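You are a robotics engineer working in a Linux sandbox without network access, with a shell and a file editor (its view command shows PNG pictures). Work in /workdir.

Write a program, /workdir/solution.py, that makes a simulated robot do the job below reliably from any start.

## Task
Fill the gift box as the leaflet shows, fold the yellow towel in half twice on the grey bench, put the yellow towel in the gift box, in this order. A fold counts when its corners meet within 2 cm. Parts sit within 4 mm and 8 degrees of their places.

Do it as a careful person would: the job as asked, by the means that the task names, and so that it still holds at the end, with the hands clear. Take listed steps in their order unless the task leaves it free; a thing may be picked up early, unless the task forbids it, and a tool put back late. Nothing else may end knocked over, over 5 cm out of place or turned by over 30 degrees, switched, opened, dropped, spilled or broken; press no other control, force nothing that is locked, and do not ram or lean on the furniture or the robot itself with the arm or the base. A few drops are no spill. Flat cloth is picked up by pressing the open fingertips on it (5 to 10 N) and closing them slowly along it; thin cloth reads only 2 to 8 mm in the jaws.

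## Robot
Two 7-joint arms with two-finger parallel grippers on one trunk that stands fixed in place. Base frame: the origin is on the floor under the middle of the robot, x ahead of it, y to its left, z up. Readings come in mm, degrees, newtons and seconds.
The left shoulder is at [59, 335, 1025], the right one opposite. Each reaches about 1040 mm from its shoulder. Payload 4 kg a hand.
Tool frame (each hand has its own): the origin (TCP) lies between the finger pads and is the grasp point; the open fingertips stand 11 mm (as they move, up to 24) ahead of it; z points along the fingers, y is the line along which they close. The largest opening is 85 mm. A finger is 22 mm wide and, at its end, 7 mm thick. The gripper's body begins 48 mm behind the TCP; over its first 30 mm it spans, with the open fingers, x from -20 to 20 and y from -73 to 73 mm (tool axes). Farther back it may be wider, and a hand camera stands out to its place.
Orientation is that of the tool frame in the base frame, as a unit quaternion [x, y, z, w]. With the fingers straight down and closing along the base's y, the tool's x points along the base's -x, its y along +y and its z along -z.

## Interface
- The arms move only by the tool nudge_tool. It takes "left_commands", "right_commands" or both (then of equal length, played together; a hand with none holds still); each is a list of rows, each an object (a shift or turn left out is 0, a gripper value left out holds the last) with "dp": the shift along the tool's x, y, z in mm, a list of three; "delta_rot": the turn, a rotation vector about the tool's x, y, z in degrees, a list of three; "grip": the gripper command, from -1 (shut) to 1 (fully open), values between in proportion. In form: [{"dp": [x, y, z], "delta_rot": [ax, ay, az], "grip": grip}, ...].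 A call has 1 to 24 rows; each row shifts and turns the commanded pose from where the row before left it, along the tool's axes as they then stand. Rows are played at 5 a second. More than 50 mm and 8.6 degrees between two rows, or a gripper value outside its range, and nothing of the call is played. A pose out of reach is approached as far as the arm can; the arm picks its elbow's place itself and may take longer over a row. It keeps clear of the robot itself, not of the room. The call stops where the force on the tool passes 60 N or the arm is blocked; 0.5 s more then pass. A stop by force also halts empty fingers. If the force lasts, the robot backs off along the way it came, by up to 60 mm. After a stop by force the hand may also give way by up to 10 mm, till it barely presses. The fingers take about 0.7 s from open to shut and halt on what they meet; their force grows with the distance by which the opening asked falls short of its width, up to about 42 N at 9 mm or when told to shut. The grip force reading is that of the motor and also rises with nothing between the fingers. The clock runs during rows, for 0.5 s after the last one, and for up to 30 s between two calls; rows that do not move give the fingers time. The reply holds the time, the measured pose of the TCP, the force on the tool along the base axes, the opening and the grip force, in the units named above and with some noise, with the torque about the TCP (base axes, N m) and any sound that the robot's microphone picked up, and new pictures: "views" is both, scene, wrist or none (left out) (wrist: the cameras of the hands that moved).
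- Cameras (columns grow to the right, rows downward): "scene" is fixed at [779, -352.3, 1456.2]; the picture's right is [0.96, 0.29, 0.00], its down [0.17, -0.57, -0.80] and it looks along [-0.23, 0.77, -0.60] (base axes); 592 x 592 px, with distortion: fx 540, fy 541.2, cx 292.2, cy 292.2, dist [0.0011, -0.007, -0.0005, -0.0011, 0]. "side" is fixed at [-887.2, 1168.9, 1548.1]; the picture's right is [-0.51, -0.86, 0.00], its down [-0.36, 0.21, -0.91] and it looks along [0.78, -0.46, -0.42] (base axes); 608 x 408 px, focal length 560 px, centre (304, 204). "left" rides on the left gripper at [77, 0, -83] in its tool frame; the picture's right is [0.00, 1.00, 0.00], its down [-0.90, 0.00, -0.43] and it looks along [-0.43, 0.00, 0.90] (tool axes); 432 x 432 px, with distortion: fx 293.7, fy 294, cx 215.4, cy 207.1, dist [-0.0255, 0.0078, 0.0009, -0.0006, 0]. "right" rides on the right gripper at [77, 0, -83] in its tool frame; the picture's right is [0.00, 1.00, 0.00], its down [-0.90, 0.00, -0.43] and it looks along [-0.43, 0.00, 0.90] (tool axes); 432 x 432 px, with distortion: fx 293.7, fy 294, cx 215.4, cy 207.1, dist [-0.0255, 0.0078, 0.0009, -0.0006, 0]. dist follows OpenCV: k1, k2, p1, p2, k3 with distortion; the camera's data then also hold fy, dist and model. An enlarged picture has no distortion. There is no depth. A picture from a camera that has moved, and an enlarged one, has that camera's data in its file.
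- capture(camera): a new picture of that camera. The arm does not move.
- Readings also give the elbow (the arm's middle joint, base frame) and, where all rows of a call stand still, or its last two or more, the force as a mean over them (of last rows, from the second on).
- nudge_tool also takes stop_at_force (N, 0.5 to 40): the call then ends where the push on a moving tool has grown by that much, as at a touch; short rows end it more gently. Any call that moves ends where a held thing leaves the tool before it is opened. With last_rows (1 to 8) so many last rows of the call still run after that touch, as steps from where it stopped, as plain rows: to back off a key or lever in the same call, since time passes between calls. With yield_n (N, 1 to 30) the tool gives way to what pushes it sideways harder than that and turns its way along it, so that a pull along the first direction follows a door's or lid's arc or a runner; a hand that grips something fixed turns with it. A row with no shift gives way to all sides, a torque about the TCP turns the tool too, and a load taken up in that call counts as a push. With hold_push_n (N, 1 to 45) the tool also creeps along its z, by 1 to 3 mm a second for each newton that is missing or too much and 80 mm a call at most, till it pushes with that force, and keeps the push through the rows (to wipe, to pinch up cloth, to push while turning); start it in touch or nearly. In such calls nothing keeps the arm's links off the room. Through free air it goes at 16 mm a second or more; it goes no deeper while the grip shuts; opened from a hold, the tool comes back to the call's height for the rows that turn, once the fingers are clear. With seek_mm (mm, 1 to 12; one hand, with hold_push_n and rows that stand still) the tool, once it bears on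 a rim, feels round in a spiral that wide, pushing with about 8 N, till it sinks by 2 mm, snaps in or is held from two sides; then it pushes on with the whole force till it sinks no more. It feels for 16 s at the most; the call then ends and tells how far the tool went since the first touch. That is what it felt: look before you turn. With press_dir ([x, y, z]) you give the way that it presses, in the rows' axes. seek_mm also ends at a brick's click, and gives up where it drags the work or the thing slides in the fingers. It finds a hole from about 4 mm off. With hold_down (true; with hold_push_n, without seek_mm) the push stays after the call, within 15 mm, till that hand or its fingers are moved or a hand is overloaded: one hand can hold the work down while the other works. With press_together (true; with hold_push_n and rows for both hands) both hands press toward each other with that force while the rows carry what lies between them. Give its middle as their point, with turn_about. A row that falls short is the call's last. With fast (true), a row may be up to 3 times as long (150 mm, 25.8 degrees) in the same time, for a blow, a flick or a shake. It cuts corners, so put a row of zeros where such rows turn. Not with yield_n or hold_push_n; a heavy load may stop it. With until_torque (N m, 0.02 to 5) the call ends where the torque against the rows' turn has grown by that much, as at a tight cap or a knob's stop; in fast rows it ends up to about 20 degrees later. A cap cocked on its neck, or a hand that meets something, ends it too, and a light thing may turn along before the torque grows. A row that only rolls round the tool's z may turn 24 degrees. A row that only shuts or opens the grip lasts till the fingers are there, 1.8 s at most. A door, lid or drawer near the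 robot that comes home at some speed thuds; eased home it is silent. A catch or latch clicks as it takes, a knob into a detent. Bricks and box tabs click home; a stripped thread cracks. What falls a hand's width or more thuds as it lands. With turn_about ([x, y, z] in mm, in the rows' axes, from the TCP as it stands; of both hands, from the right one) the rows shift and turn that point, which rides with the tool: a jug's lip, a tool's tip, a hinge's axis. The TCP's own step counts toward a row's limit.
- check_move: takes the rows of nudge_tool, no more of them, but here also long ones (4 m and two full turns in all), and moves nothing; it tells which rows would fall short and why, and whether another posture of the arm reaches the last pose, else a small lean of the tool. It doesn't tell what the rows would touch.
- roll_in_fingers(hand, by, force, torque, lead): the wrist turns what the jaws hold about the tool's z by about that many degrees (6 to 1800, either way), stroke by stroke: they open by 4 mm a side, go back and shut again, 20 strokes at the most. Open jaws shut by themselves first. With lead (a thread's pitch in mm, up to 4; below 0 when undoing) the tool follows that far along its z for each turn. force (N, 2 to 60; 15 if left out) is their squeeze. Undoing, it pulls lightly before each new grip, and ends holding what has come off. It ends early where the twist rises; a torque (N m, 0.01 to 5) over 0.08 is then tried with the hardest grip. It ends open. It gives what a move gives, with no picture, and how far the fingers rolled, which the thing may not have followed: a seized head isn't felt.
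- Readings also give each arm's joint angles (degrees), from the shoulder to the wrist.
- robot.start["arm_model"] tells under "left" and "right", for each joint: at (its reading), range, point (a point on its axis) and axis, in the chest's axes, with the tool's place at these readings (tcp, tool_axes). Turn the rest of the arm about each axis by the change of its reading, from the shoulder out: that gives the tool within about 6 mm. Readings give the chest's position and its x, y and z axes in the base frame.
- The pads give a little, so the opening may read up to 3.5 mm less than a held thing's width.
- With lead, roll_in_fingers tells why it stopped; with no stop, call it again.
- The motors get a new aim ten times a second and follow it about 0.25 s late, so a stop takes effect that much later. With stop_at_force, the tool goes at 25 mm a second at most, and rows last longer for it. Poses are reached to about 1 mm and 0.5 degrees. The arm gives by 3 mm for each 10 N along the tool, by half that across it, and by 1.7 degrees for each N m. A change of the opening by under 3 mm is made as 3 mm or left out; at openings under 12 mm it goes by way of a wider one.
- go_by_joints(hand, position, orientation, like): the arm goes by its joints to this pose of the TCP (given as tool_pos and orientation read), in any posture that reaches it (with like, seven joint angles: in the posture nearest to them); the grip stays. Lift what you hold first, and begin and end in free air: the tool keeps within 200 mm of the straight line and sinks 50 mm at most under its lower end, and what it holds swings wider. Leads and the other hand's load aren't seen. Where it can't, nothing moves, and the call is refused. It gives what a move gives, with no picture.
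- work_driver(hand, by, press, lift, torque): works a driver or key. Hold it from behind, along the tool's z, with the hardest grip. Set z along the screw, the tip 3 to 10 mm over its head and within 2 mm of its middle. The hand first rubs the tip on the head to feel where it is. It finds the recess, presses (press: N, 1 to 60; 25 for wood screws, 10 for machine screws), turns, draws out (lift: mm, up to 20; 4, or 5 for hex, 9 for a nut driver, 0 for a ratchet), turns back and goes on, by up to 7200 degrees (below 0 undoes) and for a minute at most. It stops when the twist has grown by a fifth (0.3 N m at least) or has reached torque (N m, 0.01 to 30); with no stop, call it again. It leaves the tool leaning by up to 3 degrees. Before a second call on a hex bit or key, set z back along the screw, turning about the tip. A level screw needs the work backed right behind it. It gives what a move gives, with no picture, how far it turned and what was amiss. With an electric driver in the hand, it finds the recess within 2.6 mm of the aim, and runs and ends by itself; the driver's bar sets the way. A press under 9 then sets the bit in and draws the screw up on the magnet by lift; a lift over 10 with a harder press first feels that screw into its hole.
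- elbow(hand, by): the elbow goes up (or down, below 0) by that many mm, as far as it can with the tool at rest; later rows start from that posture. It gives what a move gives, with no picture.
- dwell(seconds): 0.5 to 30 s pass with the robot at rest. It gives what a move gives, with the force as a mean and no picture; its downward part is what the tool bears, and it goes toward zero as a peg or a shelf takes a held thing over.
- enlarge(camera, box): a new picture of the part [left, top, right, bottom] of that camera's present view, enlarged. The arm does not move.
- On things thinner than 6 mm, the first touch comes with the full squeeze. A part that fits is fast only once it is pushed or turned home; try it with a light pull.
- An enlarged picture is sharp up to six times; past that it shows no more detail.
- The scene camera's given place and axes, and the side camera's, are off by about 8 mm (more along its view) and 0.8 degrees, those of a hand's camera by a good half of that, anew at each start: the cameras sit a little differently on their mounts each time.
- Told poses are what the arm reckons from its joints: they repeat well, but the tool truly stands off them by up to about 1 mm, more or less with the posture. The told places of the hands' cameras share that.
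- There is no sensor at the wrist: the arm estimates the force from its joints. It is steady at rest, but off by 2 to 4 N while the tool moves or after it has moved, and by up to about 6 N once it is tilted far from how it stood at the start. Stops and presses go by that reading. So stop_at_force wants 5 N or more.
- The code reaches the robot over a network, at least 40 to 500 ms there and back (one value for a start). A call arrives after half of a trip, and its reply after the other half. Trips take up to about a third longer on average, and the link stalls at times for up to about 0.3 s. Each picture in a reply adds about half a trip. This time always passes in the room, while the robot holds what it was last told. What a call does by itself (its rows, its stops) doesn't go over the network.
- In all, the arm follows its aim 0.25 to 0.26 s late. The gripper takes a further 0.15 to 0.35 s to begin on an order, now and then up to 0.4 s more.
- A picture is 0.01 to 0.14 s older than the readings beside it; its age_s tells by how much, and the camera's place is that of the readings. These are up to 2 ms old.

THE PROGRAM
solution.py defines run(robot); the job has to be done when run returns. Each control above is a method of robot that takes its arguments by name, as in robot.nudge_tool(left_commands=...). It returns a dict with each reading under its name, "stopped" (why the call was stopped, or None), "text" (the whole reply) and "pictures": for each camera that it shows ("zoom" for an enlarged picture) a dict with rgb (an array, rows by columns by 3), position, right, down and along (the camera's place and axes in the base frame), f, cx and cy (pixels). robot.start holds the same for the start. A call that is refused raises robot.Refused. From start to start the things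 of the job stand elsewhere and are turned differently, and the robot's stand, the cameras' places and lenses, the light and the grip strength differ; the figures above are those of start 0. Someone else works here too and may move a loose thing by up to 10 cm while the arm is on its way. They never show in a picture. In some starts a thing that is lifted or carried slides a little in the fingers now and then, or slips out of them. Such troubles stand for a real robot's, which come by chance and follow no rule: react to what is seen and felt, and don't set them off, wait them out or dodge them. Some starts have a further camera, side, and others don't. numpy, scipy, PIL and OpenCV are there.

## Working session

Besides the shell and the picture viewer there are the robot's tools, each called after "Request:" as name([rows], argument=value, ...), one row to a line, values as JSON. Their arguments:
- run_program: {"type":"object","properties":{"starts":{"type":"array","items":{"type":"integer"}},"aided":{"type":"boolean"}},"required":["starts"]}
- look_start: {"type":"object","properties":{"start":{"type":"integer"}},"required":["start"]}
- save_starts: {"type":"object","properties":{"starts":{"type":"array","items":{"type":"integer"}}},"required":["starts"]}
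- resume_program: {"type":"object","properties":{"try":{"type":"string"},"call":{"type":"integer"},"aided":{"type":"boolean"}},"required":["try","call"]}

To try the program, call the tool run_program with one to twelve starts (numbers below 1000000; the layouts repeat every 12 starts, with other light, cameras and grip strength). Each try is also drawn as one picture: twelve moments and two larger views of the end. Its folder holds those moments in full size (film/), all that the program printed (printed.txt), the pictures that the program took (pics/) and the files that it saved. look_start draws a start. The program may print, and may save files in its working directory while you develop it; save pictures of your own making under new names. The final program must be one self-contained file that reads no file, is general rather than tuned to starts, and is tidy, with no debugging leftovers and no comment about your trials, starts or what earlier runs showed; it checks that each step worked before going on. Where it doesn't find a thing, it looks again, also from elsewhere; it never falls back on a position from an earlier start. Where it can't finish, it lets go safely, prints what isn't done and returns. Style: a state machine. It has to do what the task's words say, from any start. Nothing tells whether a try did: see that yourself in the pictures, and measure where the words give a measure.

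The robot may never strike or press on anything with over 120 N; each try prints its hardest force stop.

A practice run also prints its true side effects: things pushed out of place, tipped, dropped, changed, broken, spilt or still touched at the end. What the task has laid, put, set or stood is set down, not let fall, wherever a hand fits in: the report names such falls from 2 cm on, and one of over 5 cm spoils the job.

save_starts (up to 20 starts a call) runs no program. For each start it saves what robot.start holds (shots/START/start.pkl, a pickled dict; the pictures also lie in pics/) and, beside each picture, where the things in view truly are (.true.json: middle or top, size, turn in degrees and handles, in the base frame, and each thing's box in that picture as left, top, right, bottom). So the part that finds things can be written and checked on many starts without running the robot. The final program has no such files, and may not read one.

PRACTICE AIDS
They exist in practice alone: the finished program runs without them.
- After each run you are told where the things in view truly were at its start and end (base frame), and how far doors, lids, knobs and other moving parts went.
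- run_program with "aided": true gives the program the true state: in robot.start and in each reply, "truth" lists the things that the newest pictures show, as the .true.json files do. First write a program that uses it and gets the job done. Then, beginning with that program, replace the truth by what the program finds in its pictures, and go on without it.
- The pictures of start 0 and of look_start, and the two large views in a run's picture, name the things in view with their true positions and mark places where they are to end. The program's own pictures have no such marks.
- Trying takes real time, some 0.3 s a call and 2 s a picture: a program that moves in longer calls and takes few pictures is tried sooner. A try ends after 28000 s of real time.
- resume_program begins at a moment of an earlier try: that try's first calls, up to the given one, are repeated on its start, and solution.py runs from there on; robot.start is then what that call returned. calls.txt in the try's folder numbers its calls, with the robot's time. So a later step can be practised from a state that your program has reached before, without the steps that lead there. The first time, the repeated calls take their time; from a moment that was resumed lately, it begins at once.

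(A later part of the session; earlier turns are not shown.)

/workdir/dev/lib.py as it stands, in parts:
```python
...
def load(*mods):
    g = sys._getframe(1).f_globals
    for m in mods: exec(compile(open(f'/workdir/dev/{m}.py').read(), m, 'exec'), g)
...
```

Request:
run_program(starts=[0], aided=true)

```text
start 0: the program ran to its end; ended at 14 s after 110 calls; force stops 0; side effects: none; picture: runs/037_start0/film.png
truly, at the start (base frame, mm): gift box middle [738.0, 257.0, 758.0], turned 33.0 degrees; orange souvenir cup middle [350.0, 728.0, 780.0], turned -128.0 degrees; green sticker roll middle [271.0, 662.0, 772.0], turned -164.0 degrees; purple pin box middle [140.0, 599.0, 755.0], turned -57.0 degrees; pink bead box middle [412.0, 661.0, 770.0], turned -128.0 degrees; red face paint stick middle [474.0, 711.0, 749.0], turned 45.0 degrees; blue face paint stick middle [225.0, 592.0, 784.0], turned 169.0 degrees; black face paint stick middle [307.0, 552.0, 775.0], turned -155.0 degrees; teal face paint stick middle [289.0, 747.0, 784.0], turned -62.0 degrees; yellow towel middle [533.0, 498.0, 769.0], its own corners [[469.0, 410.0, 744.0], [542.0, 488.0, 742.0], [575.0, 604.0, 756.0], [504.0, 439.0, 800.0]], 16% lying open; grey bench top [912.0, 361.0, 740.0], turned -45.0 degrees; gift box top [779.0, 284.0, 744.0], turned 33.0 degrees; keepsake board middle [308.0, 689.0, 751.0], turned -45.0 degrees
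truly, at the end (base frame, mm): gift box middle [738.0, 257.0, 758.0], turned 33.0 degrees; orange souvenir cup middle [350.0, 728.0, 780.0], turned -128.0 degrees; green sticker roll middle [271.0, 662.0, 772.0], turned -164.0 degrees; purple pin box middle [140.0, 599.0, 755.0], turned -57.0 degrees; pink bead box middle [412.0, 661.0, 770.0], turned -128.0 degrees; red face paint stick middle [474.0, 711.0, 749.0], turned 45.0 degrees; blue face paint stick middle [225.0, 592.0, 784.0], turned 169.0 degrees; black face paint stick middle [307.0, 552.0, 775.0], turned -155.0 degrees; teal face paint stick middle [289.0, 747.0, 784.0], turned -62.0 degrees; yellow towel middle [533.0, 498.0, 769.0], its own corners [[469.0, 410.0, 744.0], [542.0, 488.0, 742.0], [575.0, 604.0, 756.0], [504.0, 439.0, 800.0]], 16% lying open; grey bench top [912.0, 361.0, 740.0], turned -45.0 degrees; gift box top [779.0, 284.0, 744.0], turned 33.0 degrees; keepsake board middle [308.0, 689.0, 751.0], turned -45.0 degrees
```

```bash
cd /workdir; grep CHK runs/037_start0/log.txt | head -3 | cut -c1-520; grep CHK runs/037_start0/log.txt | sed 's/.*|//' | sed 's/[0-9.]\+/N/g' | sort | uniq -c | sort -rn | cut -c1-330
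```

```text
[2 4.5] CHK left 0 15 -20 1 span 221 None | left hand would fall short: row 1 (row 1: joint 4 at its end (1 is at the shoulder); short by 213.0 mm and 52.0 degrees; no clear posture reaches the last pose from here; it does with the tool turned by [3.0, 3.0, 14.0] degrees about the base axes)
[3 4.5] CHK left 0 15 -20 -1 span 221 None | left hand would fall short: row 1 (row 1: joint 4 at its end (1 is at the shoulder); short by 206.0 mm and 72.0 degrees; no clear posture reaches the last pose from here; it does with the tool turned by [3.0, 3.0, 14.0] degrees about the base axes)
[4 4.5] CHK left 0 15 0 1 span 281 [70, 83, 0, 138, 81, 62, 48] | left hand would fall short: row 1 (row 1: joint 4, 7 at its end (1 is at the shoulder); short by 186.0 mm and 41.0 degrees; another posture of the arm reaches the last pose)
     57  every row is in reach
     19  left hand would fall short: row N (row N: joint N at its end (N is at the shoulder); short by N mm and N degrees; another posture of the arm reaches the last pose)
      6  left hand would fall short: row N (row N: joint N, N at its end (N is at the shoulder); short by N mm and N degrees; another posture of the arm reaches the last pose)
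      6  left hand would fall short: row N (row N: joint N at its end (N is at the shoulder); short by N mm and N degrees; no clear posture reaches the last pose from here; it does with the tool turned by [N, N, N] degrees about the base axes)
      4  left hand would fall short: row N (row N: the arm would meet the robot's body; short by N mm and N degrees; another posture of the arm reaches the last pose)
      4  left hand would fall short: row N (row N: joint N at its end (N is at the shoulder); short by N mm and N degrees; no clear posture reaches the last pose from here; it does with the tool turned by [N, -N, N] degrees about the base axes)
      3  left hand would fall short: row N (row N: joint N, N at its end (N is at the shoulder); short by N mm and N degrees; no clear posture reaches the last pose from here; it does with the tool turned by [N, N, N] degrees about the base axes)
      2  left hand would fall short: row N (row N: joint N at its end (N is at the shoulder); short by N mm and N degrees; no clear posture reaches the last pose from here; it does with the tool turned by [-N, N, N] degrees about the base axes)
      1  right hand would fall short: row N (row N: the arm would meet the robot's body; short by N mm and N degrees; no clear posture reaches the last pose from here; it does with the tool turned by [N, N, N] degrees about the base axes)
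      1  right hand would fall short: row N (row N: the arm would meet the robot's body; short by N mm and N degrees; no clear posture reaches the last pose from here; it does with the tool turned by [N, -N, N] degrees about the base axes)
      1  right hand would fall short: row N (row N: the arm would meet the robot's body; short by N mm and N degrees; another posture of the arm reaches the last pose)
      1  right hand would fall short: row N (row N: the arm would meet the other arm; short by N mm and N degrees; no clear posture reaches the last pose from here; it does with the tool turned by [N, N, N] degrees about the base axes)
      1  right hand would fall short: row N (row N: the arm would meet the other arm; short by N mm and N degrees; no clear posture reaches the last pose from here; it does with the tool turned by [-N, N, N] degrees about the base axes)
      1  left hand would fall short: row N (row N: joint N, N, N at its end (N is at the shoulder); short by N mm and N degrees; another posture of the arm reaches the last pose)
      1  left hand would fall short: row N (row N: joint N, N at its end (N is at the shoulder); short by N mm and N degrees; no clear posture reaches the last pose from here; it does with the tool turned by [-N, N, N] degrees about the base axes)
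```

```bash
cd /workdir; python3 - <<'E'
import re
for l in open('runs/037_start0/log.txt'):
    if 'CHK' not in l: continue
    a,b=l.split('|'); w=a.split()[3:]
    st='OK' if 'every row' in b else 'alt' if 'another posture' in b else 'NO'
    why='body' if 'body' in b else 'arm' if 'other arm' in b else ''
    if w[4]=='1': print(' '.join(w[:4]), w[6], end='  ')
    print(f"s{w[4]}:{st}{why} {''.join(w[7:])}", end='  ' if w[4]=='1' else '\n')
E
python3 -c "
import pickle; s=pickle.load(open('/workdir/shots/0/start.pkl','rb')); print(s['arm_model']['left']['range'], s['arm_model']['right']['range'])"
```

```text
left 0 15 -20 221  s1:NO None  s-1:NO None
left 0 15 0 281  s1:alt [70,83,0,138,81,62,48]  s-1:alt [70,83,0,138,-99,-62,48]
left 0 15 20 360  s1:altbody [58,75,0,124,62,66,78]  s-1:alt [58,75,0,124,62,66,-102]
left 0 30 -20 154  s1:NO None  s-1:NO None
left 0 30 0 229  s1:NO None  s-1:NO None
left 0 30 20 323  s1:OK [53,64,0,130,67,55,86]  s-1:alt [53,64,0,130,67,55,-94]
left 0 45 -20 105  s1:NO None  s-1:NO None
left 0 45 0 197  s1:NO None  s-1:NO None
left 0 45 20 303  s1:OK [44,53,0,134,70,45,99]  s-1:alt [44,53,0,134,70,45,-81]
left 60 15 -20 250  s1:alt None  s-1:alt None
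left 60 15 0 325  s1:alt [64,77,0,130,80,68,62]  s-1:alt [64,77,0,130,-100,-68,62]
left 60 15 20 411  s1:altbody [56,73,0,114,60,72,89]  s-1:alt [56,73,0,114,60,72,-91]
left 60 30 -20 194  s1:NO None  s-1:NO None
left 60 30 0 281  s1:alt [58,65,0,138,91,58,63]  s-1:alt [58,65,0,138,-89,-58,63]
left 60 30 20 379  s1:OK [52,63,0,120,62,61,98]  s-1:alt [52,63,0,120,62,61,-82]
left 60 45 -20 157  s1:NO None  s-1:NO None
left 60 45 0 256  s1:alt [47,53,0,143,-77,-47,-112]  s-1:alt [47,53,0,143,-77,-47,68]
left 60 45 20 362  s1:OK [44,53,0,123,61,50,113]  s-1:alt [44,53,0,123,61,50,-67]
left 120 15 -20 289  s1:alt [64,83,0,137,100,80,44]  s-1:alt [64,83,0,137,-80,-80,44]
left 120 15 0 373  s1:altbody [61,74,0,121,78,71,75]  s-1:alt [61,74,0,121,78,71,-105]
left 120 15 20 464  s1:altbody [55,73,0,103,59,78,98]  s-1:alt [55,73,0,103,59,78,-82]
left 120 30 -20 242  s1:alt None  s-1:alt None
left 120 30 0 335  s1:OK [56,62,0,128,85,59,78]  s-1:alt [56,62,0,128,-95,-59,78]
left 120 30 20 436  s1:OK [51,63,0,109,58,66,109]  s-1:alt [51,63,0,109,58,66,-71]
left 120 45 -20 214  s1:NO None  s-1:NO None
left 120 45 0 315  s1:OK [47,51,0,132,91,45,86]  s-1:alt [47,51,0,132,-89,-45,86]
left 120 45 20 421  s1:OK [44,55,0,112,54,55,124]  s-1:alt [44,55,0,112,54,55,-56]
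right 0 15 -20 582  s1:OK [89,78,0,76,-73,-66,121]  s-1:OK [89,78,0,76,-73,-66,-59]
right 0 15 0 504  s1:OK [81,73,0,95,-39,-66,98]  s-1:OK [81,73,0,95,-39,-66,-82]
right 0 15 20 472  s1:OK [68,73,0,102,-3,-71,85]  s-1:OK [68,73,0,102,-3,-71,-95]
right 0 30 -20 584  s1:NOarm [87,71,0,76,94,53,-40]  s-1:NObody [87,71,0,76,-86,-53,-40]
right 0 30 0 506  s1:OK [79,65,0,94,-45,-43,107]  s-1:OK [79,65,0,94,-45,-43,-73]
right 0 30 20 474  s1:OK [67,64,0,101,1,-47,78]  s-1:OK [67,64,0,101,1,-47,-102]
right 0 45 -20 610  s1:NOarm [84,67,0,69,70,47,-10]  s-1:NObody [84,67,0,69,-110,-47,-10]
right 0 45 0 537  s1:OK [76,59,0,87,108,23,-42]  s-1:OK [76,59,0,87,-72,-23,-42]
right 0 45 20 505  s1:OK [65,59,0,95,15,-22,62]  s-1:OK [65,59,0,95,15,-22,-118]
right 60 15 -20 545  s1:OK [84,75,0,85,-65,-67,113]  s-1:OK [84,75,0,85,-65,-67,-67]
right 60 15 0 474  s1:OK [75,73,0,101,-31,-70,93]  s-1:OK [75,73,0,101,-31,-70,-87]
right 60 15 20 453  s1:OK [61,73,0,105,5,-74,85]  s-1:OK [61,73,0,105,5,-74,-95]
right 60 30 -20 547  s1:OK [82,68,0,85,103,52,-49]  s-1:OK [82,68,0,85,-77,-52,-49]
right 60 30 0 476  s1:OK [73,63,0,101,-34,-46,100]  s-1:OK [73,63,0,101,-34,-46,-80]
right 60 30 20 456  s1:OK [60,64,0,105,9,-51,77]  s-1:OK [60,64,0,105,9,-51,-103]
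right 60 45 -20 574  s1:OK [79,64,0,78,79,42,-17]  s-1:altbody [79,64,0,78,-101,-42,-17]
right 60 45 0 509  s1:OK [70,57,0,94,-54,-22,124]  s-1:OK [70,57,0,94,-54,-22,-56]
right 60 45 20 488  s1:OK [58,58,0,98,25,-25,58]  s-1:OK [58,58,0,98,25,-25,-122]
right 120 15 -20 512  s1:OK [78,74,0,93,-58,-69,106]  s-1:OK [78,74,0,93,-58,-69,-74]
right 120 15 0 450  s1:OK [67,72,0,106,-23,-74,91]  s-1:OK [67,72,0,106,-23,-74,-89]
right 120 15 20 443  s1:OK [52,73,0,108,13,-77,85]  s-1:OK [52,73,0,108,13,-77,-95]
right 120 30 -20 514  s1:OK [77,66,0,93,-67,-51,124]  s-1:OK [77,66,0,93,-67,-51,-56]
right 120 30 0 452  s1:OK [66,62,0,106,-24,-49,96]  s-1:OK [66,62,0,106,-24,-49,-84]
right 120 30 20 445  s1:OK [52,63,0,107,18,-53,76]  s-1:OK [52,63,0,107,18,-53,-104]
right 120 45 -20 543  s1:OK [74,61,0,86,89,38,-25]  s-1:OK [74,61,0,86,-91,-38,-25]
right 120 45 0 486  s1:OK [64,56,0,99,-37,-22,112]  s-1:OK [64,56,0,99,-37,-22,-68]
right 120 45 20 478  s1:OK [51,57,0,100,35,-28,54]  s-1:OK [51,57,0,100,35,-28,-126]
[[-175.0, 175.0], [-126.0, 126.0], [-175.0, 175.0], [2.0, 145.0], [-175.0, 175.0], [-117.0, 117.0], [-175.0, 175.0]] [[-175.0, 175.0], [-126.0, 126.0], [-175.0, 175.0], [2.0, 145.0], [-175.0, 175.0], [-117.0, 117.0], [-175.0, 175.0]]
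```

```bash
cd /workdir; wc -l runs/035_start1/calls.txt; grep -v '  \. ' runs/035_start1/log.txt | cut -c1-150 | head -30; tail -42 runs/035_start1/calls.txt | head -22 | tr '\n' ';'; cat runs/035_start1/printed.txt | head -5
```

```text
147 runs/035_start1/calls.txt
[1 0.0] MOUNTED [4.9774, 4.0327, -3.0233, -0.0062, 0.0022, 0.0009]
[2 0.0] START 0  [[214,43,3],[201,32,3],[-71,54,8],[-63,48,3]]
[8 244.7] PINCH left w 10.8 [190.0, 219.0, 4.0] lean 6.6 c0[-7, -171, -1]
[8 244.7] PINCH right w 7.2 [180.0, 48.0, 4.0] lean 21.7 c0[2, 0, -1]
[8 244.7] PINCH 245 L[190,219,4]w10.8 R[180,48,4]w7.2 [[182,49,3],[184,36,25],[-69,56,8],[-61,50,3]]
[9 245.9] AT 246 L[177,218,21]w10.4 R[168,42,18]w6.4 [[170,43,17],[170,30,38],[-71,56,8],[-63,51,3]]
[10 248.4] AT 248 L[87,227,98]w10.4 R[75,52,101]w6.4 [[78,53,100],[77,39,121],[-71,56,8],[-63,51,3]]
[11 250.7] AT 251 L[-7,233,35]w10.4 R[-23,58,36]w6.4 [[-22,59,35],[-18,46,57],[-74,56,8],[-66,50,3]]
[13 254.5] OPEN 254  [[-65,63,29],[-78,51,18],[-77,54,7],[-69,51,3]]
[13 254.5] GAP2 01:[-13,-12] 32:[-8,3] 03:[-4,-12] 12:[1,3] 02:[-12,-9] 13:[10,0] worst 18
[33 291.9] PINCH left w 12.7 [-13.0, 90.0, 11.0] lean 16.5 c3[-35, -30, 4]
[33 291.9] PINCH 292 L[-13,90,11]w12.7 [[-60,95,48],[-70,69,45],[-64,64,30],[-48,60,15]]
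[34 295.8] LIFT 296 L[-5,211,266]w12.0 [[-51,234,298],[-67,213,304],[-60,196,288],[-45,185,280]]
[35 299.2] OVER 299 L[463,269,292]w11.6 [[414,278,308],[401,257,300],[417,248,284],[433,241,282]]
[36 303.4] DOWN 303 L[461,122,37]w11.6 [[413,131,68],[401,109,67],[409,101,45],[421,95,33]]
[38 306.5] LAID 306  [[407,92,27],[395,85,20],[400,92,12],[405,93,7]]
[38 306.5] GAP3 01:[-12,-6] 32:[-6,-1] 03:[-1,1] 12:[5,6] 02:[-7,0] 13:[11,8] worst 14
[39 306.5] real 211.6
106 226.1 s nudge_tool;107 229.4 s nudge_tool;108 229.8 s capture;109 230.3 s capture;110 230.8 s capture;111 233.2 s nudge_tool;112 235.3 s nudge_tool;113 236.7 s nudge_tool;114 239.0 s nudge_tool;115 241.3 s nudge_tool;116 244.7 s nudge_tool;117 245.9 s nudge_tool;118 248.4 s nudge_tool;119 250.7 s nudge_tool;120 252.9 s nudge_tool;121 254.5 s nudge_tool;122 257.2 s nudge_tool;123 259.1 s nudge_tool;124 259.4 s capture;125 261.6 s nudge_tool;126 261.9 s capture;127 262.4 s enlarge;START 0  [[214,43,3],[201,32,3],[-71,54,8],[-63,48,3]]
CORNERS [-75,48,0] [213,28,0] [224,241,0]
PINCH 245 L[190,219,4]w10.8 R[180,48,4]w7.2 [[182,49,3],[184,36,25],[-69,56,8],[-61,50,3]]
AT 246 L[177,218,21]w10.4 R[168,42,18]w6.4 [[170,43,17],[170,30,38],[-71,56,8],[-63,51,3]]
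AT 248 L[87,227,98]w10.4 R[75,52,101]w6.4 [[78,53,100],[77,39,121],[-71,56,8],[-63,51,3]]
```

```bash
cd /workdir; cat dev/m_plan.py; sed -n 1,400p dev/m_part.py
```

```text
# ---------------------------------------------------------------- choosing a grasp

CARRY_HEIGHT = 105.0


def spun(deg):
    return Pose([0, 0, 0], turn(UP, deg))


class Grasp:
    """A way to hold a part: the pads, tilted about their closing line, reach `down` from its top and `past` its axis."""

    def __init__(self, part, across, tilt, down, past):
        half, (cos, sin, _) = part.solid.half, heading(abs(tilt))
        self.tilt, self.down, self.past = tilt, down, past
        self.width = 2 * (half[0] if across else half[1])
        R = turn([0, 1, 0], tilt) @ np.diag([-1.0, 1.0, -1.0])
        tips = np.array([math.copysign(past - 11 * cos, -tilt), 0.0, half[2] - down + 11 * sin])
        axis = Pose(tips, R).local(np.outer(np.arange(-half[2], half[2]), UP))
        self.contact = int(((np.abs(axis[:, 0]) < 10) & (axis[:, 2] < -1) & (axis[:, 2] > -37)).sum())
        self.tool = spun(90 * across) * Pose(tips, R).backed(finger_reach(self.width))
        self.cost = 0.03 * abs(tilt) + 0.15 * max(0, 24 - self.contact) + 0.02 * abs(down - 30) + 0.01 * self.width


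@functools.lru_cache(None)
def grasps(part):
    found = [Grasp(part, across, tilt, down, past) for across in ((0,) if part.solid.foot else (0, 1)) for tilt in range(-90, 91, 15)
             for down in (20, 25, 32, 42) if down < 1.4 * part.solid.half[2] for past in ((11,) if tilt == 0 else (7.5, 12, 16))]
    return sorted((grasp for grasp in found if grasp.contact >= 10), key=lambda grasp: grasp.cost)


class Reach:
    """The hand's way straight down to a part and up again: the pose below, the one above, and the opening."""

    def __init__(self, pose, opening, rise):
        closing = pose.R[:, 1]
        self.pose, self.opening, self.way = pose, opening, unit(UP - closing * closing[2])
        self.above = self.raised(35).shifted((rise - 35) * UP)

    def raised(self, mm):
        return self.pose.shifted(mm * self.way)

    def clearance(self, obstacles, gap):
        for pose in (self.pose, self.raised(14), self.raised(30), self.raised(52)):
            if gap > 1:
                gap = clearance(pose.apply(hand_points(self.opening)), obstacles, gap)
        return gap


def best_reach(arm, part, tool, width, places, obstacles, margins, near=None):
    """The cheapest way to have the hand on the part at one of these places, as (cost, Reach, joint angles above it), or None.

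    `tool` is the hand's pose in the part's frame; `margins` are the gaps beside the open fingers to try, with their costs."""
    options = []
    for place in places:
        pose = place * tool
        if pose.R[2, 2] > -0.25 or abs(pose.R[2, 1]) > 0.45:
            continue
        rise = CARRY_HEIGHT - lowest(part, place)
        reach = Reach(pose, 0, rise)
        if max(arm.kin.span(pose), arm.kin.span(reach.above)) > 712:
            continue
        gap = clearance(pose.apply(hand_points(round(width))[:200]), obstacles)
        run = gap > 2 and arm.kin.follow([reach.above, pose], near)
        if run:
            options.append((0.02 * run[0] + 2 * abs(pose.R[2, 1]), gap, pose, rise, run[1][0]))
    best = None
    for cost, gap, pose, rise, joints in sorted(options, key=lambda option: option[0]):
        for margin, extra in margins:
            if best is None or cost + extra + tightness(gap) < best[0]:
                reach = Reach(pose, round(width + 2 * margin), rise)
                total = cost + extra + tightness(reach.clearance(obstacles, gap))
                if total < (best[0] if best else np.inf):
                    best = total, reach, joints
    return best


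def tightness(gap):
    return 0.1 * max(0.0, 7.0 - gap) ** 2 if gap > 2 else np.inf


def alike(part, pose):
    """The poses in which the part looks the same as in this one."""
    return [pose * spun(a) for a in range(0, 360, 15 if part.solid.foot else 180)]


class Move:
    """A plan to take a part from one pose to another."""

    def __init__(self, cost, grasp, take, put):
        self.cost, self.grasp, self.take, self.put = cost, grasp, take, put


def plan_put(arm, part, tool, width, goals, obstacles, near):
    return best_reach(arm, part, tool, width, goals, obstacles, ((4, 0.0),), near)


def plan_move(arm, part, start, goals, obstacles):
    """The best Move that takes the part from `start` to one of the goals, or None."""
    best, starts = None, alike(part, start)
    for grasp in grasps(part):
        if best and grasp.cost + 1.0 > best.cost:
            break
        take = best_reach(arm, part, grasp.tool, grasp.width, starts, obstacles, ((11, 0.0), (7, 0.6), (4, 2.0)))
        put = take and plan_put(arm, part, grasp.tool, grasp.width, goals, obstacles, take[2])
        if put and (best is None or grasp.cost + take[0] + put[0] < best.cost):
            best = Move(grasp.cost + take[0] + put[0], grasp, take[1], put[1])
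    return best


def free_spots(near, obstacles, count=3):
    """Roomy places on the bench, well apart from each other."""
    spots = np.array([[x, y, 10.0] for x in range(-400, 200, 20) for y in range(110, 310, 20)])
    room = np.min([solid.distance(pose.local(spots)) for solid, pose in obstacles], axis=0)
    spots = spots[np.argsort(0.08 * np.linalg.norm(spots - near, axis=1) - np.minimum(room, 80))]
    for _ in range(count):
        yield level(spots[0])
        spots = spots[np.linalg.norm(spots - spots[0], axis=1) > 90]


def resting_places(part, start, spot, lying):
    """The poses of the part at this spot of the bench: upright, or lying along the bench."""
    side = start.R[:, np.abs(start.R[2, :2]).argmax()]
    flat = frame(heading(0), UP) @ frame(UP, start.R.T @ side * np.sign(side[2] + 1e-6)).T
    turns = [turn(UP, a) @ flat for a in (-30, 0, 30, 150, 180, 210)] if lying else [turn(UP, a) for a in range(0, 360, 15)]
    return [Pose(spot - lowest(part, Pose([0, 0, 0], R)) * UP, R) for R in turns]


def plan_aside(arm, part, start, obstacles):
    """A Move to a free spot of the bench, with the part upright if that can be done; None if there is none."""
    for lying in (False, True):
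        moves = []
        for spot in free_spots(start.p, obstacles + [(part.solid, start)]):
            moves += filter(None, [plan_move(arm, part, start, resting_places(part, start, spot, lying), obstacles)])
            if moves and moves[-1].cost < 5.5:
                break
        if moves:
            return min(moves, key=lambda move: move.cost)
    return None


# ---------------------------------------------------------------- solids

class Solid:
    """A block about its middle or, with `foot` (its lower diameter), a round body that may have a `bore` in its top."""

    def __init__(self, size, foot=None, bore=None, bevel=0.0):
        self.half, self.foot, self.bore, self.bevel = np.array(size, float) / 2, foot, bore, bevel

    def radius(self, z):
        return self.half[0] + (self.foot / 2 - self.half[0]) * np.clip(0.5 - z / (2 * self.half[2]), 0, 1)

    def distance(self, q):
        """How far these points, in the solid's own frame, are outside it."""
        if self.foot:
            d = np.stack([np.hypot(q[..., 0], q[..., 1]) - self.radius(q[..., 2]), np.abs(q[..., 2]) - self.half[2]], axis=-1)
        else:
            d = np.abs(q) - self.half
        return np.linalg.norm(np.maximum(d, 0), axis=-1) + np.minimum(d.max(axis=-1), 0)

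    def skin(self, step, open_below=False):
        """Points spread evenly over the surface, and at each the outward normal times the area it stands for."""
        def spread(low, high, shift=0.5):
            count = max(1, round((high - low) / step))
            return low + (np.arange(count) + shift) * (high - low) / count, (high - low) / count

        points, areas, h = [], [], self.half
        if self.foot:
            heights, dz = spread(-h[2], h[2])
            rings = [(self.radius(z), z, dz, 0.0) for z in heights]
            for end in (-1, 1)[open_below:]:
                radii, dr = spread(0, self.radius(end * h[2]))
                rings += [(r, end * h[2], 0.0, end * dr) for r in radii]
            for i, (r, z, side, face) in enumerate(rings):
                arcs, ds = spread(0, 2 * math.pi * r, 0.618 * i % 1)
                out = np.column_stack([np.cos(arcs / r), np.sin(arcs / r), 0 * arcs])
                points.append(r * out + z * UP)
                areas.append(ds * (side * (out - UP * (h[0] - self.foot / 2) / (2 * h[2])) + face * UP))
        else:
            for i, j, k in ((0, 1, 2), (1, 2, 0), (2, 0, 1)):
                (u, du), (v, dv) = spread(-h[j], h[j]), spread(-h[k], h[k])
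                for end in (-1, 1):
                    face = np.full((len(u) * len(v), 3), end * h[i])
                    face[:, j], face[:, k] = np.repeat(u, len(v)), np.tile(v, len(u))
                    points.append(face), areas.append(np.tile(np.eye(3)[i] * end * du * dv, (len(face), 1)))
        return np.vstack(points).astype(np.float32), np.vstack(areas).astype(np.float32)

    def edges(self, eye, open_below=False):
        """Points on the edges and outlines that show from the eye, and the way these run there."""
        h, t, lines = self.half, np.linspace(-0.85, 0.85, 14), []
        if self.foot:
            out = np.array([heading(a) for a in range(0, 360, 10)])
            for end in (-1, 1):
                rim = (self.radius(end * h[2]) - self.bevel) * out + end * (h[2] - self.bevel) * UP
                shows = (((eye - rim) * out).sum(axis=1) > 0) | (end * eye[2] > h[2] and not (open_below and end < 0))
                lines.append((rim[shows], np.cross(UP, out[shows])))
            if self.bore and eye[2] > h[2]:
                lines.append((self.bore / 2 * out + h[2] * UP, np.cross(UP, out)))
            ratio = (h[0] + (h[0] - self.foot / 2) * (eye[2] - h[2]) / (2 * h[2])) / max(math.hypot(*eye[:2]), 1e-6)
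            for side in (-1, 1) if abs(ratio) < 0.9 else ():
                way = heading(azimuth(eye) + side * math.degrees(math.acos(ratio)))
                lines.append((np.outer(self.radius(t * h[2]), way) + np.outer(t * h[2], UP), np.tile(UP, (len(t), 1))))
        else:
            for i, j, k in ((0, 1, 2), (1, 2, 0), (2, 0, 1)):
                for a, b in ((-1, -1), (1, -1), (1, 1), (-1, 1)):
                    if a * eye[j] > h[j] or b * eye[k] > h[k]:
                        points = np.zeros((len(t), 3))
                        points[:, i], points[:, j], points[:, k] = t * h[i], a * (h[j] - self.bevel), b * (h[k] - self.bevel)
                        lines.append((points, np.tile(np.eye(3)[i], (len(t), 1))))
        return [np.vstack(column) for column in zip(*lines)]

    def corners(self):
        if self.foot:
            return np.array([heading(a) * self.radius(z) + z * UP for z in (-self.half[2], self.half[2]) for a in range(0, 360, 10)])
        return np.array([[a, b, c] for c in (-1, 1) for a, b in ((-1, -1), (1, -1), (1, 1), (-1, 1))]) * self.half


class Part:
    """One of the things for the box; `paint` is the piece of it that has its colour, with its middle `lift` mm up."""

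    def __init__(self, colour, title, solid, paint=None, lift=0.0):
        self.colour, self.title, self.solid, self.paint, self.lift = colour, title, solid, paint or solid, lift
        self.reversible = paint is None and solid.foot in (None, 2 * solid.half[0])
        step = math.sqrt(np.abs(self.paint.skin(3.0)[1]).sum()) / 30
        self.skins = [self.paint.skin(s, open_below=bool(paint)) for s in (2.0 * step, step)]
        self.sides = [column[np.abs(unit(self.skins[1][1])[:, 2]) < 0.5] for column in self.skins[1]]

    def edges(self, eye):
        points, ways = self.solid.edges(eye)
        if self.paint is self.solid:
            return points, ways
        cap, cap_ways = self.paint.edges(eye - self.lift * UP, open_below=True)
        body = points[:, 2] < self.lift - self.paint.half[2]
        return np.vstack([points[body], cap + self.lift * UP]), np.vstack([ways[body], cap_ways])


def face_paint_stick(colour):
    return Part(colour, f"{colour} face paint stick", Solid((19, 19, 70), 19, bevel=0.5), Solid((19, 19, 29), 19, bevel=0.5), 20.5)


# In the order in which the leaflet has them go in.
PARTS = [Part("green", "sticker roll", Solid((43, 43, 46), 43, 18)), Part("orange", "souvenir cup", Solid((42, 42, 62), 37.4, 36, 0.3)),
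         Part("pink", "bead box", Solid((44, 20, 60), bevel=0.35)), Part("purple", "pin box", Solid((40, 30, 50), bevel=0.35)),
         *map(face_paint_stick, ("blue", "red", "teal", "black"))]


# ---------------------------------------------------------------- seeing the parts

def painted(view, corner_sets, margin):
    """The pixels that these convex bodies cover, widened by `margin` pixels."""
    mask = np.zeros(view.rgb.shape[:2], np.uint8)
    for corners in corner_sets:
        hull = cv2.convexHull(np.clip(view.project(corners), -4000, 4000).round().astype(np.int32))
        cv2.fillConvexPoly(mask, hull, 1)
        cv2.polylines(mask, [hull], True, 1, 1 + 2 * round(margin))
    return mask > 0


@cached
def behind_fingers(view):
    if view.tool is None:
        return np.zeros(view.rgb.shape[:2], bool)
    return painted(view, [view.tool.apply(piece) for piece in finger_pieces(view.opening)], view.f[0] / 130)


@cached
def off_bench(view):
    """The pixels outside the bench's top, which is the largest patch of plain grey."""
    if view.whole:
        pixels = np.stack(np.meshgrid(*map(np.arange, view.size)), axis=-1)
        return sample(off_bench(view.whole).astype(np.float32), view.whole.project(view.pose.p + 1e4 * view.rays(pixels))) > 0.5
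    _, saturation, value = shades(view)
    labels, _ = ndimage.label(ndimage.binary_opening((saturation < 0.2) & (value > 0.68), iterations=3))
    patch = np.argwhere(labels == np.bincount(labels[labels > 0], minlength=1).argmax())[:, ::-1].astype(np.int32)
    return cv2.fillConvexPoly(np.ones(labels.shape, np.uint8), cv2.convexHull(patch), 0) > 0


@cached
def evidence(view, part):
    """1 where a pixel has the part's colour, -1 where it shows something behind it, near 0 where it cannot tell."""
    colour, gap = part.colour, 1 + 2 * round(part.paint.half.min() * view.f[0] / 1000)
    own = cv2.morphologyEx(tint(view, colour), cv2.MORPH_CLOSE, np.ones((gap, gap), np.uint8))
    others = [tint(view, other.colour) for other in PARTS if other.colour not in (colour, "black")]
    unsure = np.maximum.reduce([*others, ramp(0.33 - shades(view)[2], 0.1) * (colour != "black")])
    told = own - (1 - own) * (1 - 0.85 * unsure)
    if colour in ("black", "green"):
        told[off_bench(view)] = np.minimum(told[off_bench(view)], -0.05)
    told[behind_fingers(view)] = 0
    return told


def coverage(view, image, skin, p, R):
    """The image summed over the picture of this skin (in mm2) at each of these places; also the picture's whole area."""
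    (points, areas), camera = skin, view.pose
    turned, middle = (camera.R.T @ R).astype(np.float32), camera.local(p).astype(np.float32)
    q = points @ turned.transpose(0, 2, 1) + middle[:, None]
    depth = np.maximum(q[..., 2], 20)
    facing = -(np.einsum("mi,mij->mj", middle, turned) @ areas.T + (areas * points).sum(axis=1))
    pixels = q[..., :2] / depth[..., None] * view.f.astype(np.float32) + view.c.astype(np.float32)
    weight = np.maximum(facing, 0) * (np.median(depth[:, 0]) ** 2 / depth ** 3)
    return (weight * sample(image, pixels)).sum(axis=1), weight.sum(axis=1)


def scores(views, part, p, R, fine=True):
    """How much of the part's colour its painted piece covers at each of these places, less what else it covers."""
    return sum(coverage(view, evidence(view, part), part.skins[fine], p, R)[0] for view in views)


def agreement(view, part, pose):
    """The share of the part's painted piece that the view can tell about, and the share that shows its colour.

    The flat end of a black cap mirrors the light and tells nothing."""
    told, place = evidence(view, part), (pose.apply(part.lift * UP)[None], pose.R[None])
    skin = part.sides if part.colour == "black" else part.skins[1]
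    seen, right = (coverage(view, image, skin, *place)[0][0] for image in (np.abs(told), np.maximum(told, 0)))
    area = coverage(view, told, part.skins[1], *place)[1][0]
    return float(seen / area), float(right / area)


def settle(score, pose, shift, spin, rounds=9, count=54):
    """The best pose near this one by score(p, R, fine), with that score; `shift` (mm) and `spin` (deg) are the spreads by axis."""
    random, spread = np.random.default_rng(0), np.r_[np.broadcast_to(shift, 3), np.radians(np.broadcast_to(spin, 3))]
    mean, root = np.zeros(6), np.diag(spread)
    for i in range(rounds):
        x = mean + random.standard_normal((count, 6)) @ root.T
        best = x[np.argsort(-score(pose.p + x[:, :3], Rotation.from_rotvec(x[:, 3:]).as_matrix() @ pose.R, i > rounds / 2))[:count // 6]]
        scatter = 0.7 * (best - mean).T @ (best - mean) / len(best) + 0.3 * root @ root.T
        mean, root = best.mean(axis=0), np.linalg.cholesky(scatter + 1e-12 * np.eye(6))
    pose = pose.nudged(mean)
    return float(score(pose.p[None], pose.R[None], True)[0]), pose


def resting_turns(part):
    """The ways in which the part may stand or lie."""
    faces = [np.eye(3), turn([0, 1, 0], 90), turn([1, 0, 0], 90)]
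    if part.solid.foot:
        return np.array([faces[0], *(turn(UP, a) @ turn([0, 1, 0], tilt) for tilt, step in ((20, 60), (90, 15)) for a in range(0, 360, step))])
    return np.array([turn(UP, a) @ face for face in faces for a in range(0, 180, 15)])


def blobs(views, part, low, high, count=2):
    """The middles of the places within this region that have the part's colour in all views."""
    grid = np.stack(np.meshgrid(*(np.arange(a, b, 6.0) for a, b in zip(low, high)), indexing="ij"), axis=-1)
    votes = np.array([sample(evidence(view, part), view.project(grid)) for view in views])
    solid = ((np.maximum(votes, 0).sum(axis=0) > 1.3) & (votes.min(axis=0) > -0.5)) * votes.sum(axis=0)
    size = part.paint.half.mean() / 10
    score = ndimage.gaussian_filter(solid, size, mode="constant") - ndimage.gaussian_filter(solid, 2 * size, mode="constant")
    peaks = (score == ndimage.maximum_filter(score, 9)) & (score > 0.1)
    return grid[peaks][np.argsort(-score[peaks])[:count]]


def first_fits(views, part, middle):
    """Scores and poses of the painted piece near this point, with no guess at how it is turned."""
    turns = resting_turns(part)
    shifts = np.array([[x, y, z] for x in (-5, 0, 5) for y in (-5, 0, 5) for z in (-7, 0, 7)], float)
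    rough = scores(views, part, np.tile(middle + shifts, (len(turns), 1)), np.repeat(turns, len(shifts), axis=0), False).reshape(len(turns), -1)
    starts = []
    for i in np.argsort(-rough.max(axis=1)):
        if part.solid.foot:
            new = all(turns[i][:, 2] @ start.R[:, 2] < 0.8 for start in starts)
        else:
            new = all(np.abs(np.diag(turns[i].T @ start.R)).min() < 0.8 for start in starts)
        if new and len(starts) < 5:
            starts.append(Pose(middle + shifts[rough[i].argmax()], turns[i]))
    return [settle(functools.partial(scores, views, part), start, 3.5, 8.0) for start in starts]


@cached
def log_colour(view):
    return np.log(balanced(view) + 25).astype(np.float32)


def edge_offsets(view, part, pose, reach):
    """The part's edge points in the view, the way across each edge, how far along that way it is seen, and how clearly."""
    points, ways = part.edges(pose.local(view.pose.p))
    points = pose.apply(points)
    across = unit(np.cross(points - view.pose.p, ways @ pose.R.T))
    t, step = np.linspace(-reach - 1, reach + 1, 41, retstep=True)
    pixels = view.project(points[:, None] + t[:, None] * across[:, None])
    change = np.linalg.norm(ndimage.gaussian_filter1d(sample(log_colour(view), pixels), 0.3 / step, axis=1, order=1), axis=2) / step
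    rows, i = np.arange(len(points)), (change * np.exp(-0.5 * (t / reach) ** 2))[:, 3:-3].argmax(axis=1) + 3
    a, b, c = change[rows, i - 1], change[rows, i], change[rows, i + 1]
    offsets = t[i] + step * np.clip((a - c) / np.minimum(2 * (a - 2 * b + c), -1e-6), -2, 2)
    shown = view.inside(pixels, 1).all(axis=1) & (sample(behind_fingers(view).astype(np.float32), pixels[:, 20:21])[:, 0] < 0.5)
    clarity = np.clip((b - 0.05) / 0.2, 0, 1) * np.where((b >= a) & (b >= c), 1.0, 0.3)
    return points[shown], across[shown], offsets[shown], clarity[shown]


def refine(views, part, pose, freedom, slack=1.0, reaches=(4.0, 3.0, 2.0, 1.5, 1.0, 0.7), start=()):
    """Fits the part's edges to the pictures; returns its pose and the share of its edge points that agree.

    The rows of `freedom` are the shifts (mm) and turns (rad) that are to be expected; each view may be off by `slack` mm."""
    count, x = len(freedom), np.zeros(len(freedom) + 3 * len(views))
    x[:len(start)] = start
    for reach in reaches:
        rows, offsets, weights, fitted = [], [], [], pose.nudged(x[:count] @ freedom)
        for i, view in enumerate(views):
            own = slice(count + 3 * i, count + 3 * i + 3)
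            placed = fitted.shifted(slack * x[own])
            points, across, offset, weight = edge_offsets(view, part, placed, reach)
            row = np.zeros((len(points), len(x)))
            row[:, :count], row[:, own] = np.hstack([across, np.cross(points - placed.p, across)]) @ freedom.T, slack * across
            rows.append(row), offsets.append(offset), weights.append(weight)
        J, offsets, weights, step = np.vstack(rows), np.concatenate(offsets), np.concatenate(weights), np.zeros(len(x))
        for softness in (0.8, 0.5, 0.3, 0.3):
            w = 2.0 * weights / (1 + ((offsets - J @ step) / (softness * reach)) ** 2)
            step = np.linalg.solve(J.T * w @ J + np.eye(len(x)), J.T * w @ offsets - x)
        x += step
    return pose.nudged(x[:count] @ freedom), float(weights[np.abs(offsets - J @ step) < 0.35].sum() / max(len(offsets), 30))


FREE = np.diag([5.0, 5.0, 5.0, 0.2, 0.2, 0.2])
SLIDING = FREE[[0, 1, 5]]
OVER = Pose([0, 0, 0], turn([1, 0, 0], 180))


def lowest(part, pose):
    return pose.apply(part.solid.corners())[:, 2].min()


def merit(views, part, pose):
    """From 0 to 2, how well the edges and the colour of a part at rest agree with the views; also the refined pose."""
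    pose, edges = refine(views, part, pose, FREE)
    seen, right = np.sum([agreement(view, part, pose) for view in views], axis=0)
    low, tilt = lowest(part, pose), angle_between(pose.R[:, 2], UP)
    unlikely = 0.05 * max(0.0, -4 - low) + np.clip(0.02 * (low - 13), 0, 0.2) + 0.15 * (30 < tilt < 70 or tilt > 110)
    return edges + right / max(seen, 1.6) - unlikely, pose


def best_fit(views, closeups, part, middle):
    """The merit and the pose of the part whose colour shows at this point."""
    fits = sorted(first_fits(views, part, middle), key=lambda fit: -fit[0])
    poses = [pose * Pose(-part.lift * UP) for score, pose in fits[:4] if score >= min(0.7 * fits[0][0], fits[0][0])]
    poses += [poses[0] * Pose(2 * part.lift * UP) * OVER] if part.solid.foot else []
    poses += [Pose(poses[0].p, frame(UP, np.cross(poses[0].R[:, 1], UP)))] if abs(poses[0].R[2, 2]) > 0.9 else []
    fits = [merit(closeups, part, pose) for pose in poses]
    note(part.colour, [round(float(f[0]), 2) for f in fits])  #D
    best, pose = max(fits, key=lambda fit: fit[0])
    return best, pose * OVER if part.reversible and pose.R[2, 2] < 0 else pose


def in_fingers(view, part, pose, way, doubt):
    """The pose of the held part, which may have slid this way and turned between the pads; `doubt` weighs against that."""
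    closing, still, reaches = view.tool.R[:, 1], np.zeros(3), (3.0, 2.0, 1.2, 0.7)
    freedom = np.array([[*5.0 * way, *still], [*0.04 * np.cross(closing, pose.p - view.tool.p), *0.04 * closing],
                        [*0.3 * np.cross(closing, way), *still], [*0.4 * closing, *still]])
    firm, edges = refine([view], part, pose, freedom * [[0.1], [0.05], [1], [1]], 0.0, reaches[1:])
    fits = [refine([view], part, pose, freedom, 0.0, reaches, (slide, swing)) for slide in range(-3, 4) for swing in range(-6, 7, 3)]
    slid, better = max(fits, key=lambda fit: fit[1] - 0.01 * norm(fit[0].p - pose.p) - 0.01 * turn_between(fit[0].R, pose.R))
    note('HOLD', f'{edges:.2f} {better:.2f}', view.tool.R.T @ (firm.p - pose.p), view.tool.R.T @ (slid.p - pose.p), turn_between(slid.R, pose.R))  #D
    return slid if better > max(edges + doubt, 0.35) else firm if edges > 0.35 else pose


def is_gone(view, part, pose):
    seen, right = agreement(view, part, pose)
    return seen > 0.4 and right < 0.38 * seen


def lettering(views, part, pose):
    """How much more it looks as if a box's lettered end were its top than its bottom (mm2 of face in view)."""
    points, areas = part.skins[1]
    inner = (np.abs(points[:, :2]) < 0.75 * part.solid.half[:2]).all(axis=1)
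    total = 0.0
    for view in views:
        pale = ramp(0.3 - shades(view)[1], 0.1) * ~behind_fingers(view) - 0.1 * tint(view, part.colour)
        for end in (-1, 1):
            face = inner & (end * areas[:, 2] > 0)
            if end * unit(pose.local(view.pose.p))[2] > 0.25:
                total += 10 * end * coverage(view, pale.astype(np.float32), (points[face], areas[face]), pose.p[None], pose.R[None])[0][0]
    return total


def at_rest(views, part, pose):
    """The pose set exactly upright or flat, on the bench or the board, where it is nearly so."""
    if part.solid.foot and abs(pose.R[2, 2]) < 0.999:
        pose = Pose(pose.p, frame(pose.R[:, 2], -UP))
    axis = np.abs(pose.R[2]).argmax()
    up = pose.R[:, axis] * np.sign(pose.R[2, axis])
    tilt = angle_between(up, UP)
    if tilt < 3.0 and (axis == 2 or part.colour != "orange"):
        pose = Pose(pose.p, turn(np.cross(up, UP), tilt) @ pose.R)
    for floor in (0.0, BOARD_TOP):
        if abs(lowest(part, pose) - floor) < 3.5:
            return refine(views, part, pose.shifted((floor - lowest(part, pose)) * UP), SLIDING, reaches=(2.0, 1.0, 0.7))[0]
    return pose


# ---------------------------------------------------------------- seeing what else is in the way

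BOARD_TOP = 9.0


class Board:
    """The wooden board that the parts came on: a slab with four blocks."""

    pieces = [(Solid((130, 270, BOARD_TOP)), np.array([0, 0, BOARD_TOP / 2]))]
    pieces += [(Solid((32, 32, 14)), np.array([42.0, y, BOARD_TOP + 7])) for y in (-101.3, -33.8, 33.8, 101.3)]

    def edges(self, eye):
        found = [(solid.edges(eye - middle), middle) for solid, middle in self.pieces]
        return np.vstack([points + middle for (points, _), middle in found]), np.vstack([ways for (_, ways), _ in found])

    def find(self, views):
        def pattern(x, y):
            return 2.0 * ((np.abs(x) < 65) & (np.abs(y) < 135)) - ((np.abs(x) < 85) & (np.abs(y) < 155))

        score, pose = flat_matches(views[0], 2 * tint(views[0], "wood") - 1, BOARD_TOP, pattern)[0]
        fits = [refine(views, self, pose * Pose([0, 0, 0], turn(UP, a)), SLIDING, reaches=(7.0, 5.0, 3.0, 2.0)) for a in (0, 180)]
        note('BOARD', score, [round(f[1], 2) for f in fits])  #D
        return max(fits, key=lambda fit: fit[1])[0] if score > 22000 else None


def leaflet_obstacle(view):
    """A slab for the leaflet, which leans back from its lower edge at the back of the bench."""
    _, saturation, value = shades(view)
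    white = ndimage.binary_opening((value > 1.22) & (saturation < 0.15), iterations=2)
    points = view.on_level(np.argwhere(white)[:, ::-1], 0.0)
    points = points[(points[:, 1] > 330) & (points[:, 0] > -300)]
    if len(points) < 150:
        return []
    front = np.percentile(points[:, 1], 0.5)
    left = points[points[:, 1] < front + 60, 0].min()
    return [(Solid((450, 100, 330)), Pose([left + 215, front - 5, 0], turn([1, 0, 0], -30)) * Pose([0, 50, 150]))]


def heap_obstacle(view):
    """A block for the towel's heap."""
    try:
        ring = outline(view, 20.0)
    except Trouble:
        return []
    (x, y), size, yaw = cv2.minAreaRect(ring[:, :2].astype(np.float32))
    return [(Solid((size[0] - 15, size[1] - 15, 60)), Pose([x, y, 30], turn(UP, yaw)))]


def box_obstacles(box):
    pieces = [((101.2, 270, INSERT_TOP), -94.4, 0), ((290, 270, 4), 0, 0)]
    pieces += [wall for side in (-1, 1) for wall in (((3, 270, 36), side * 143.5, 0), ((290, 3, 36), 0, side * 133.5))]
    return [(Solid(size), box * Pose([x, y, size[2] / 2])) for size, x, y in pieces]
```

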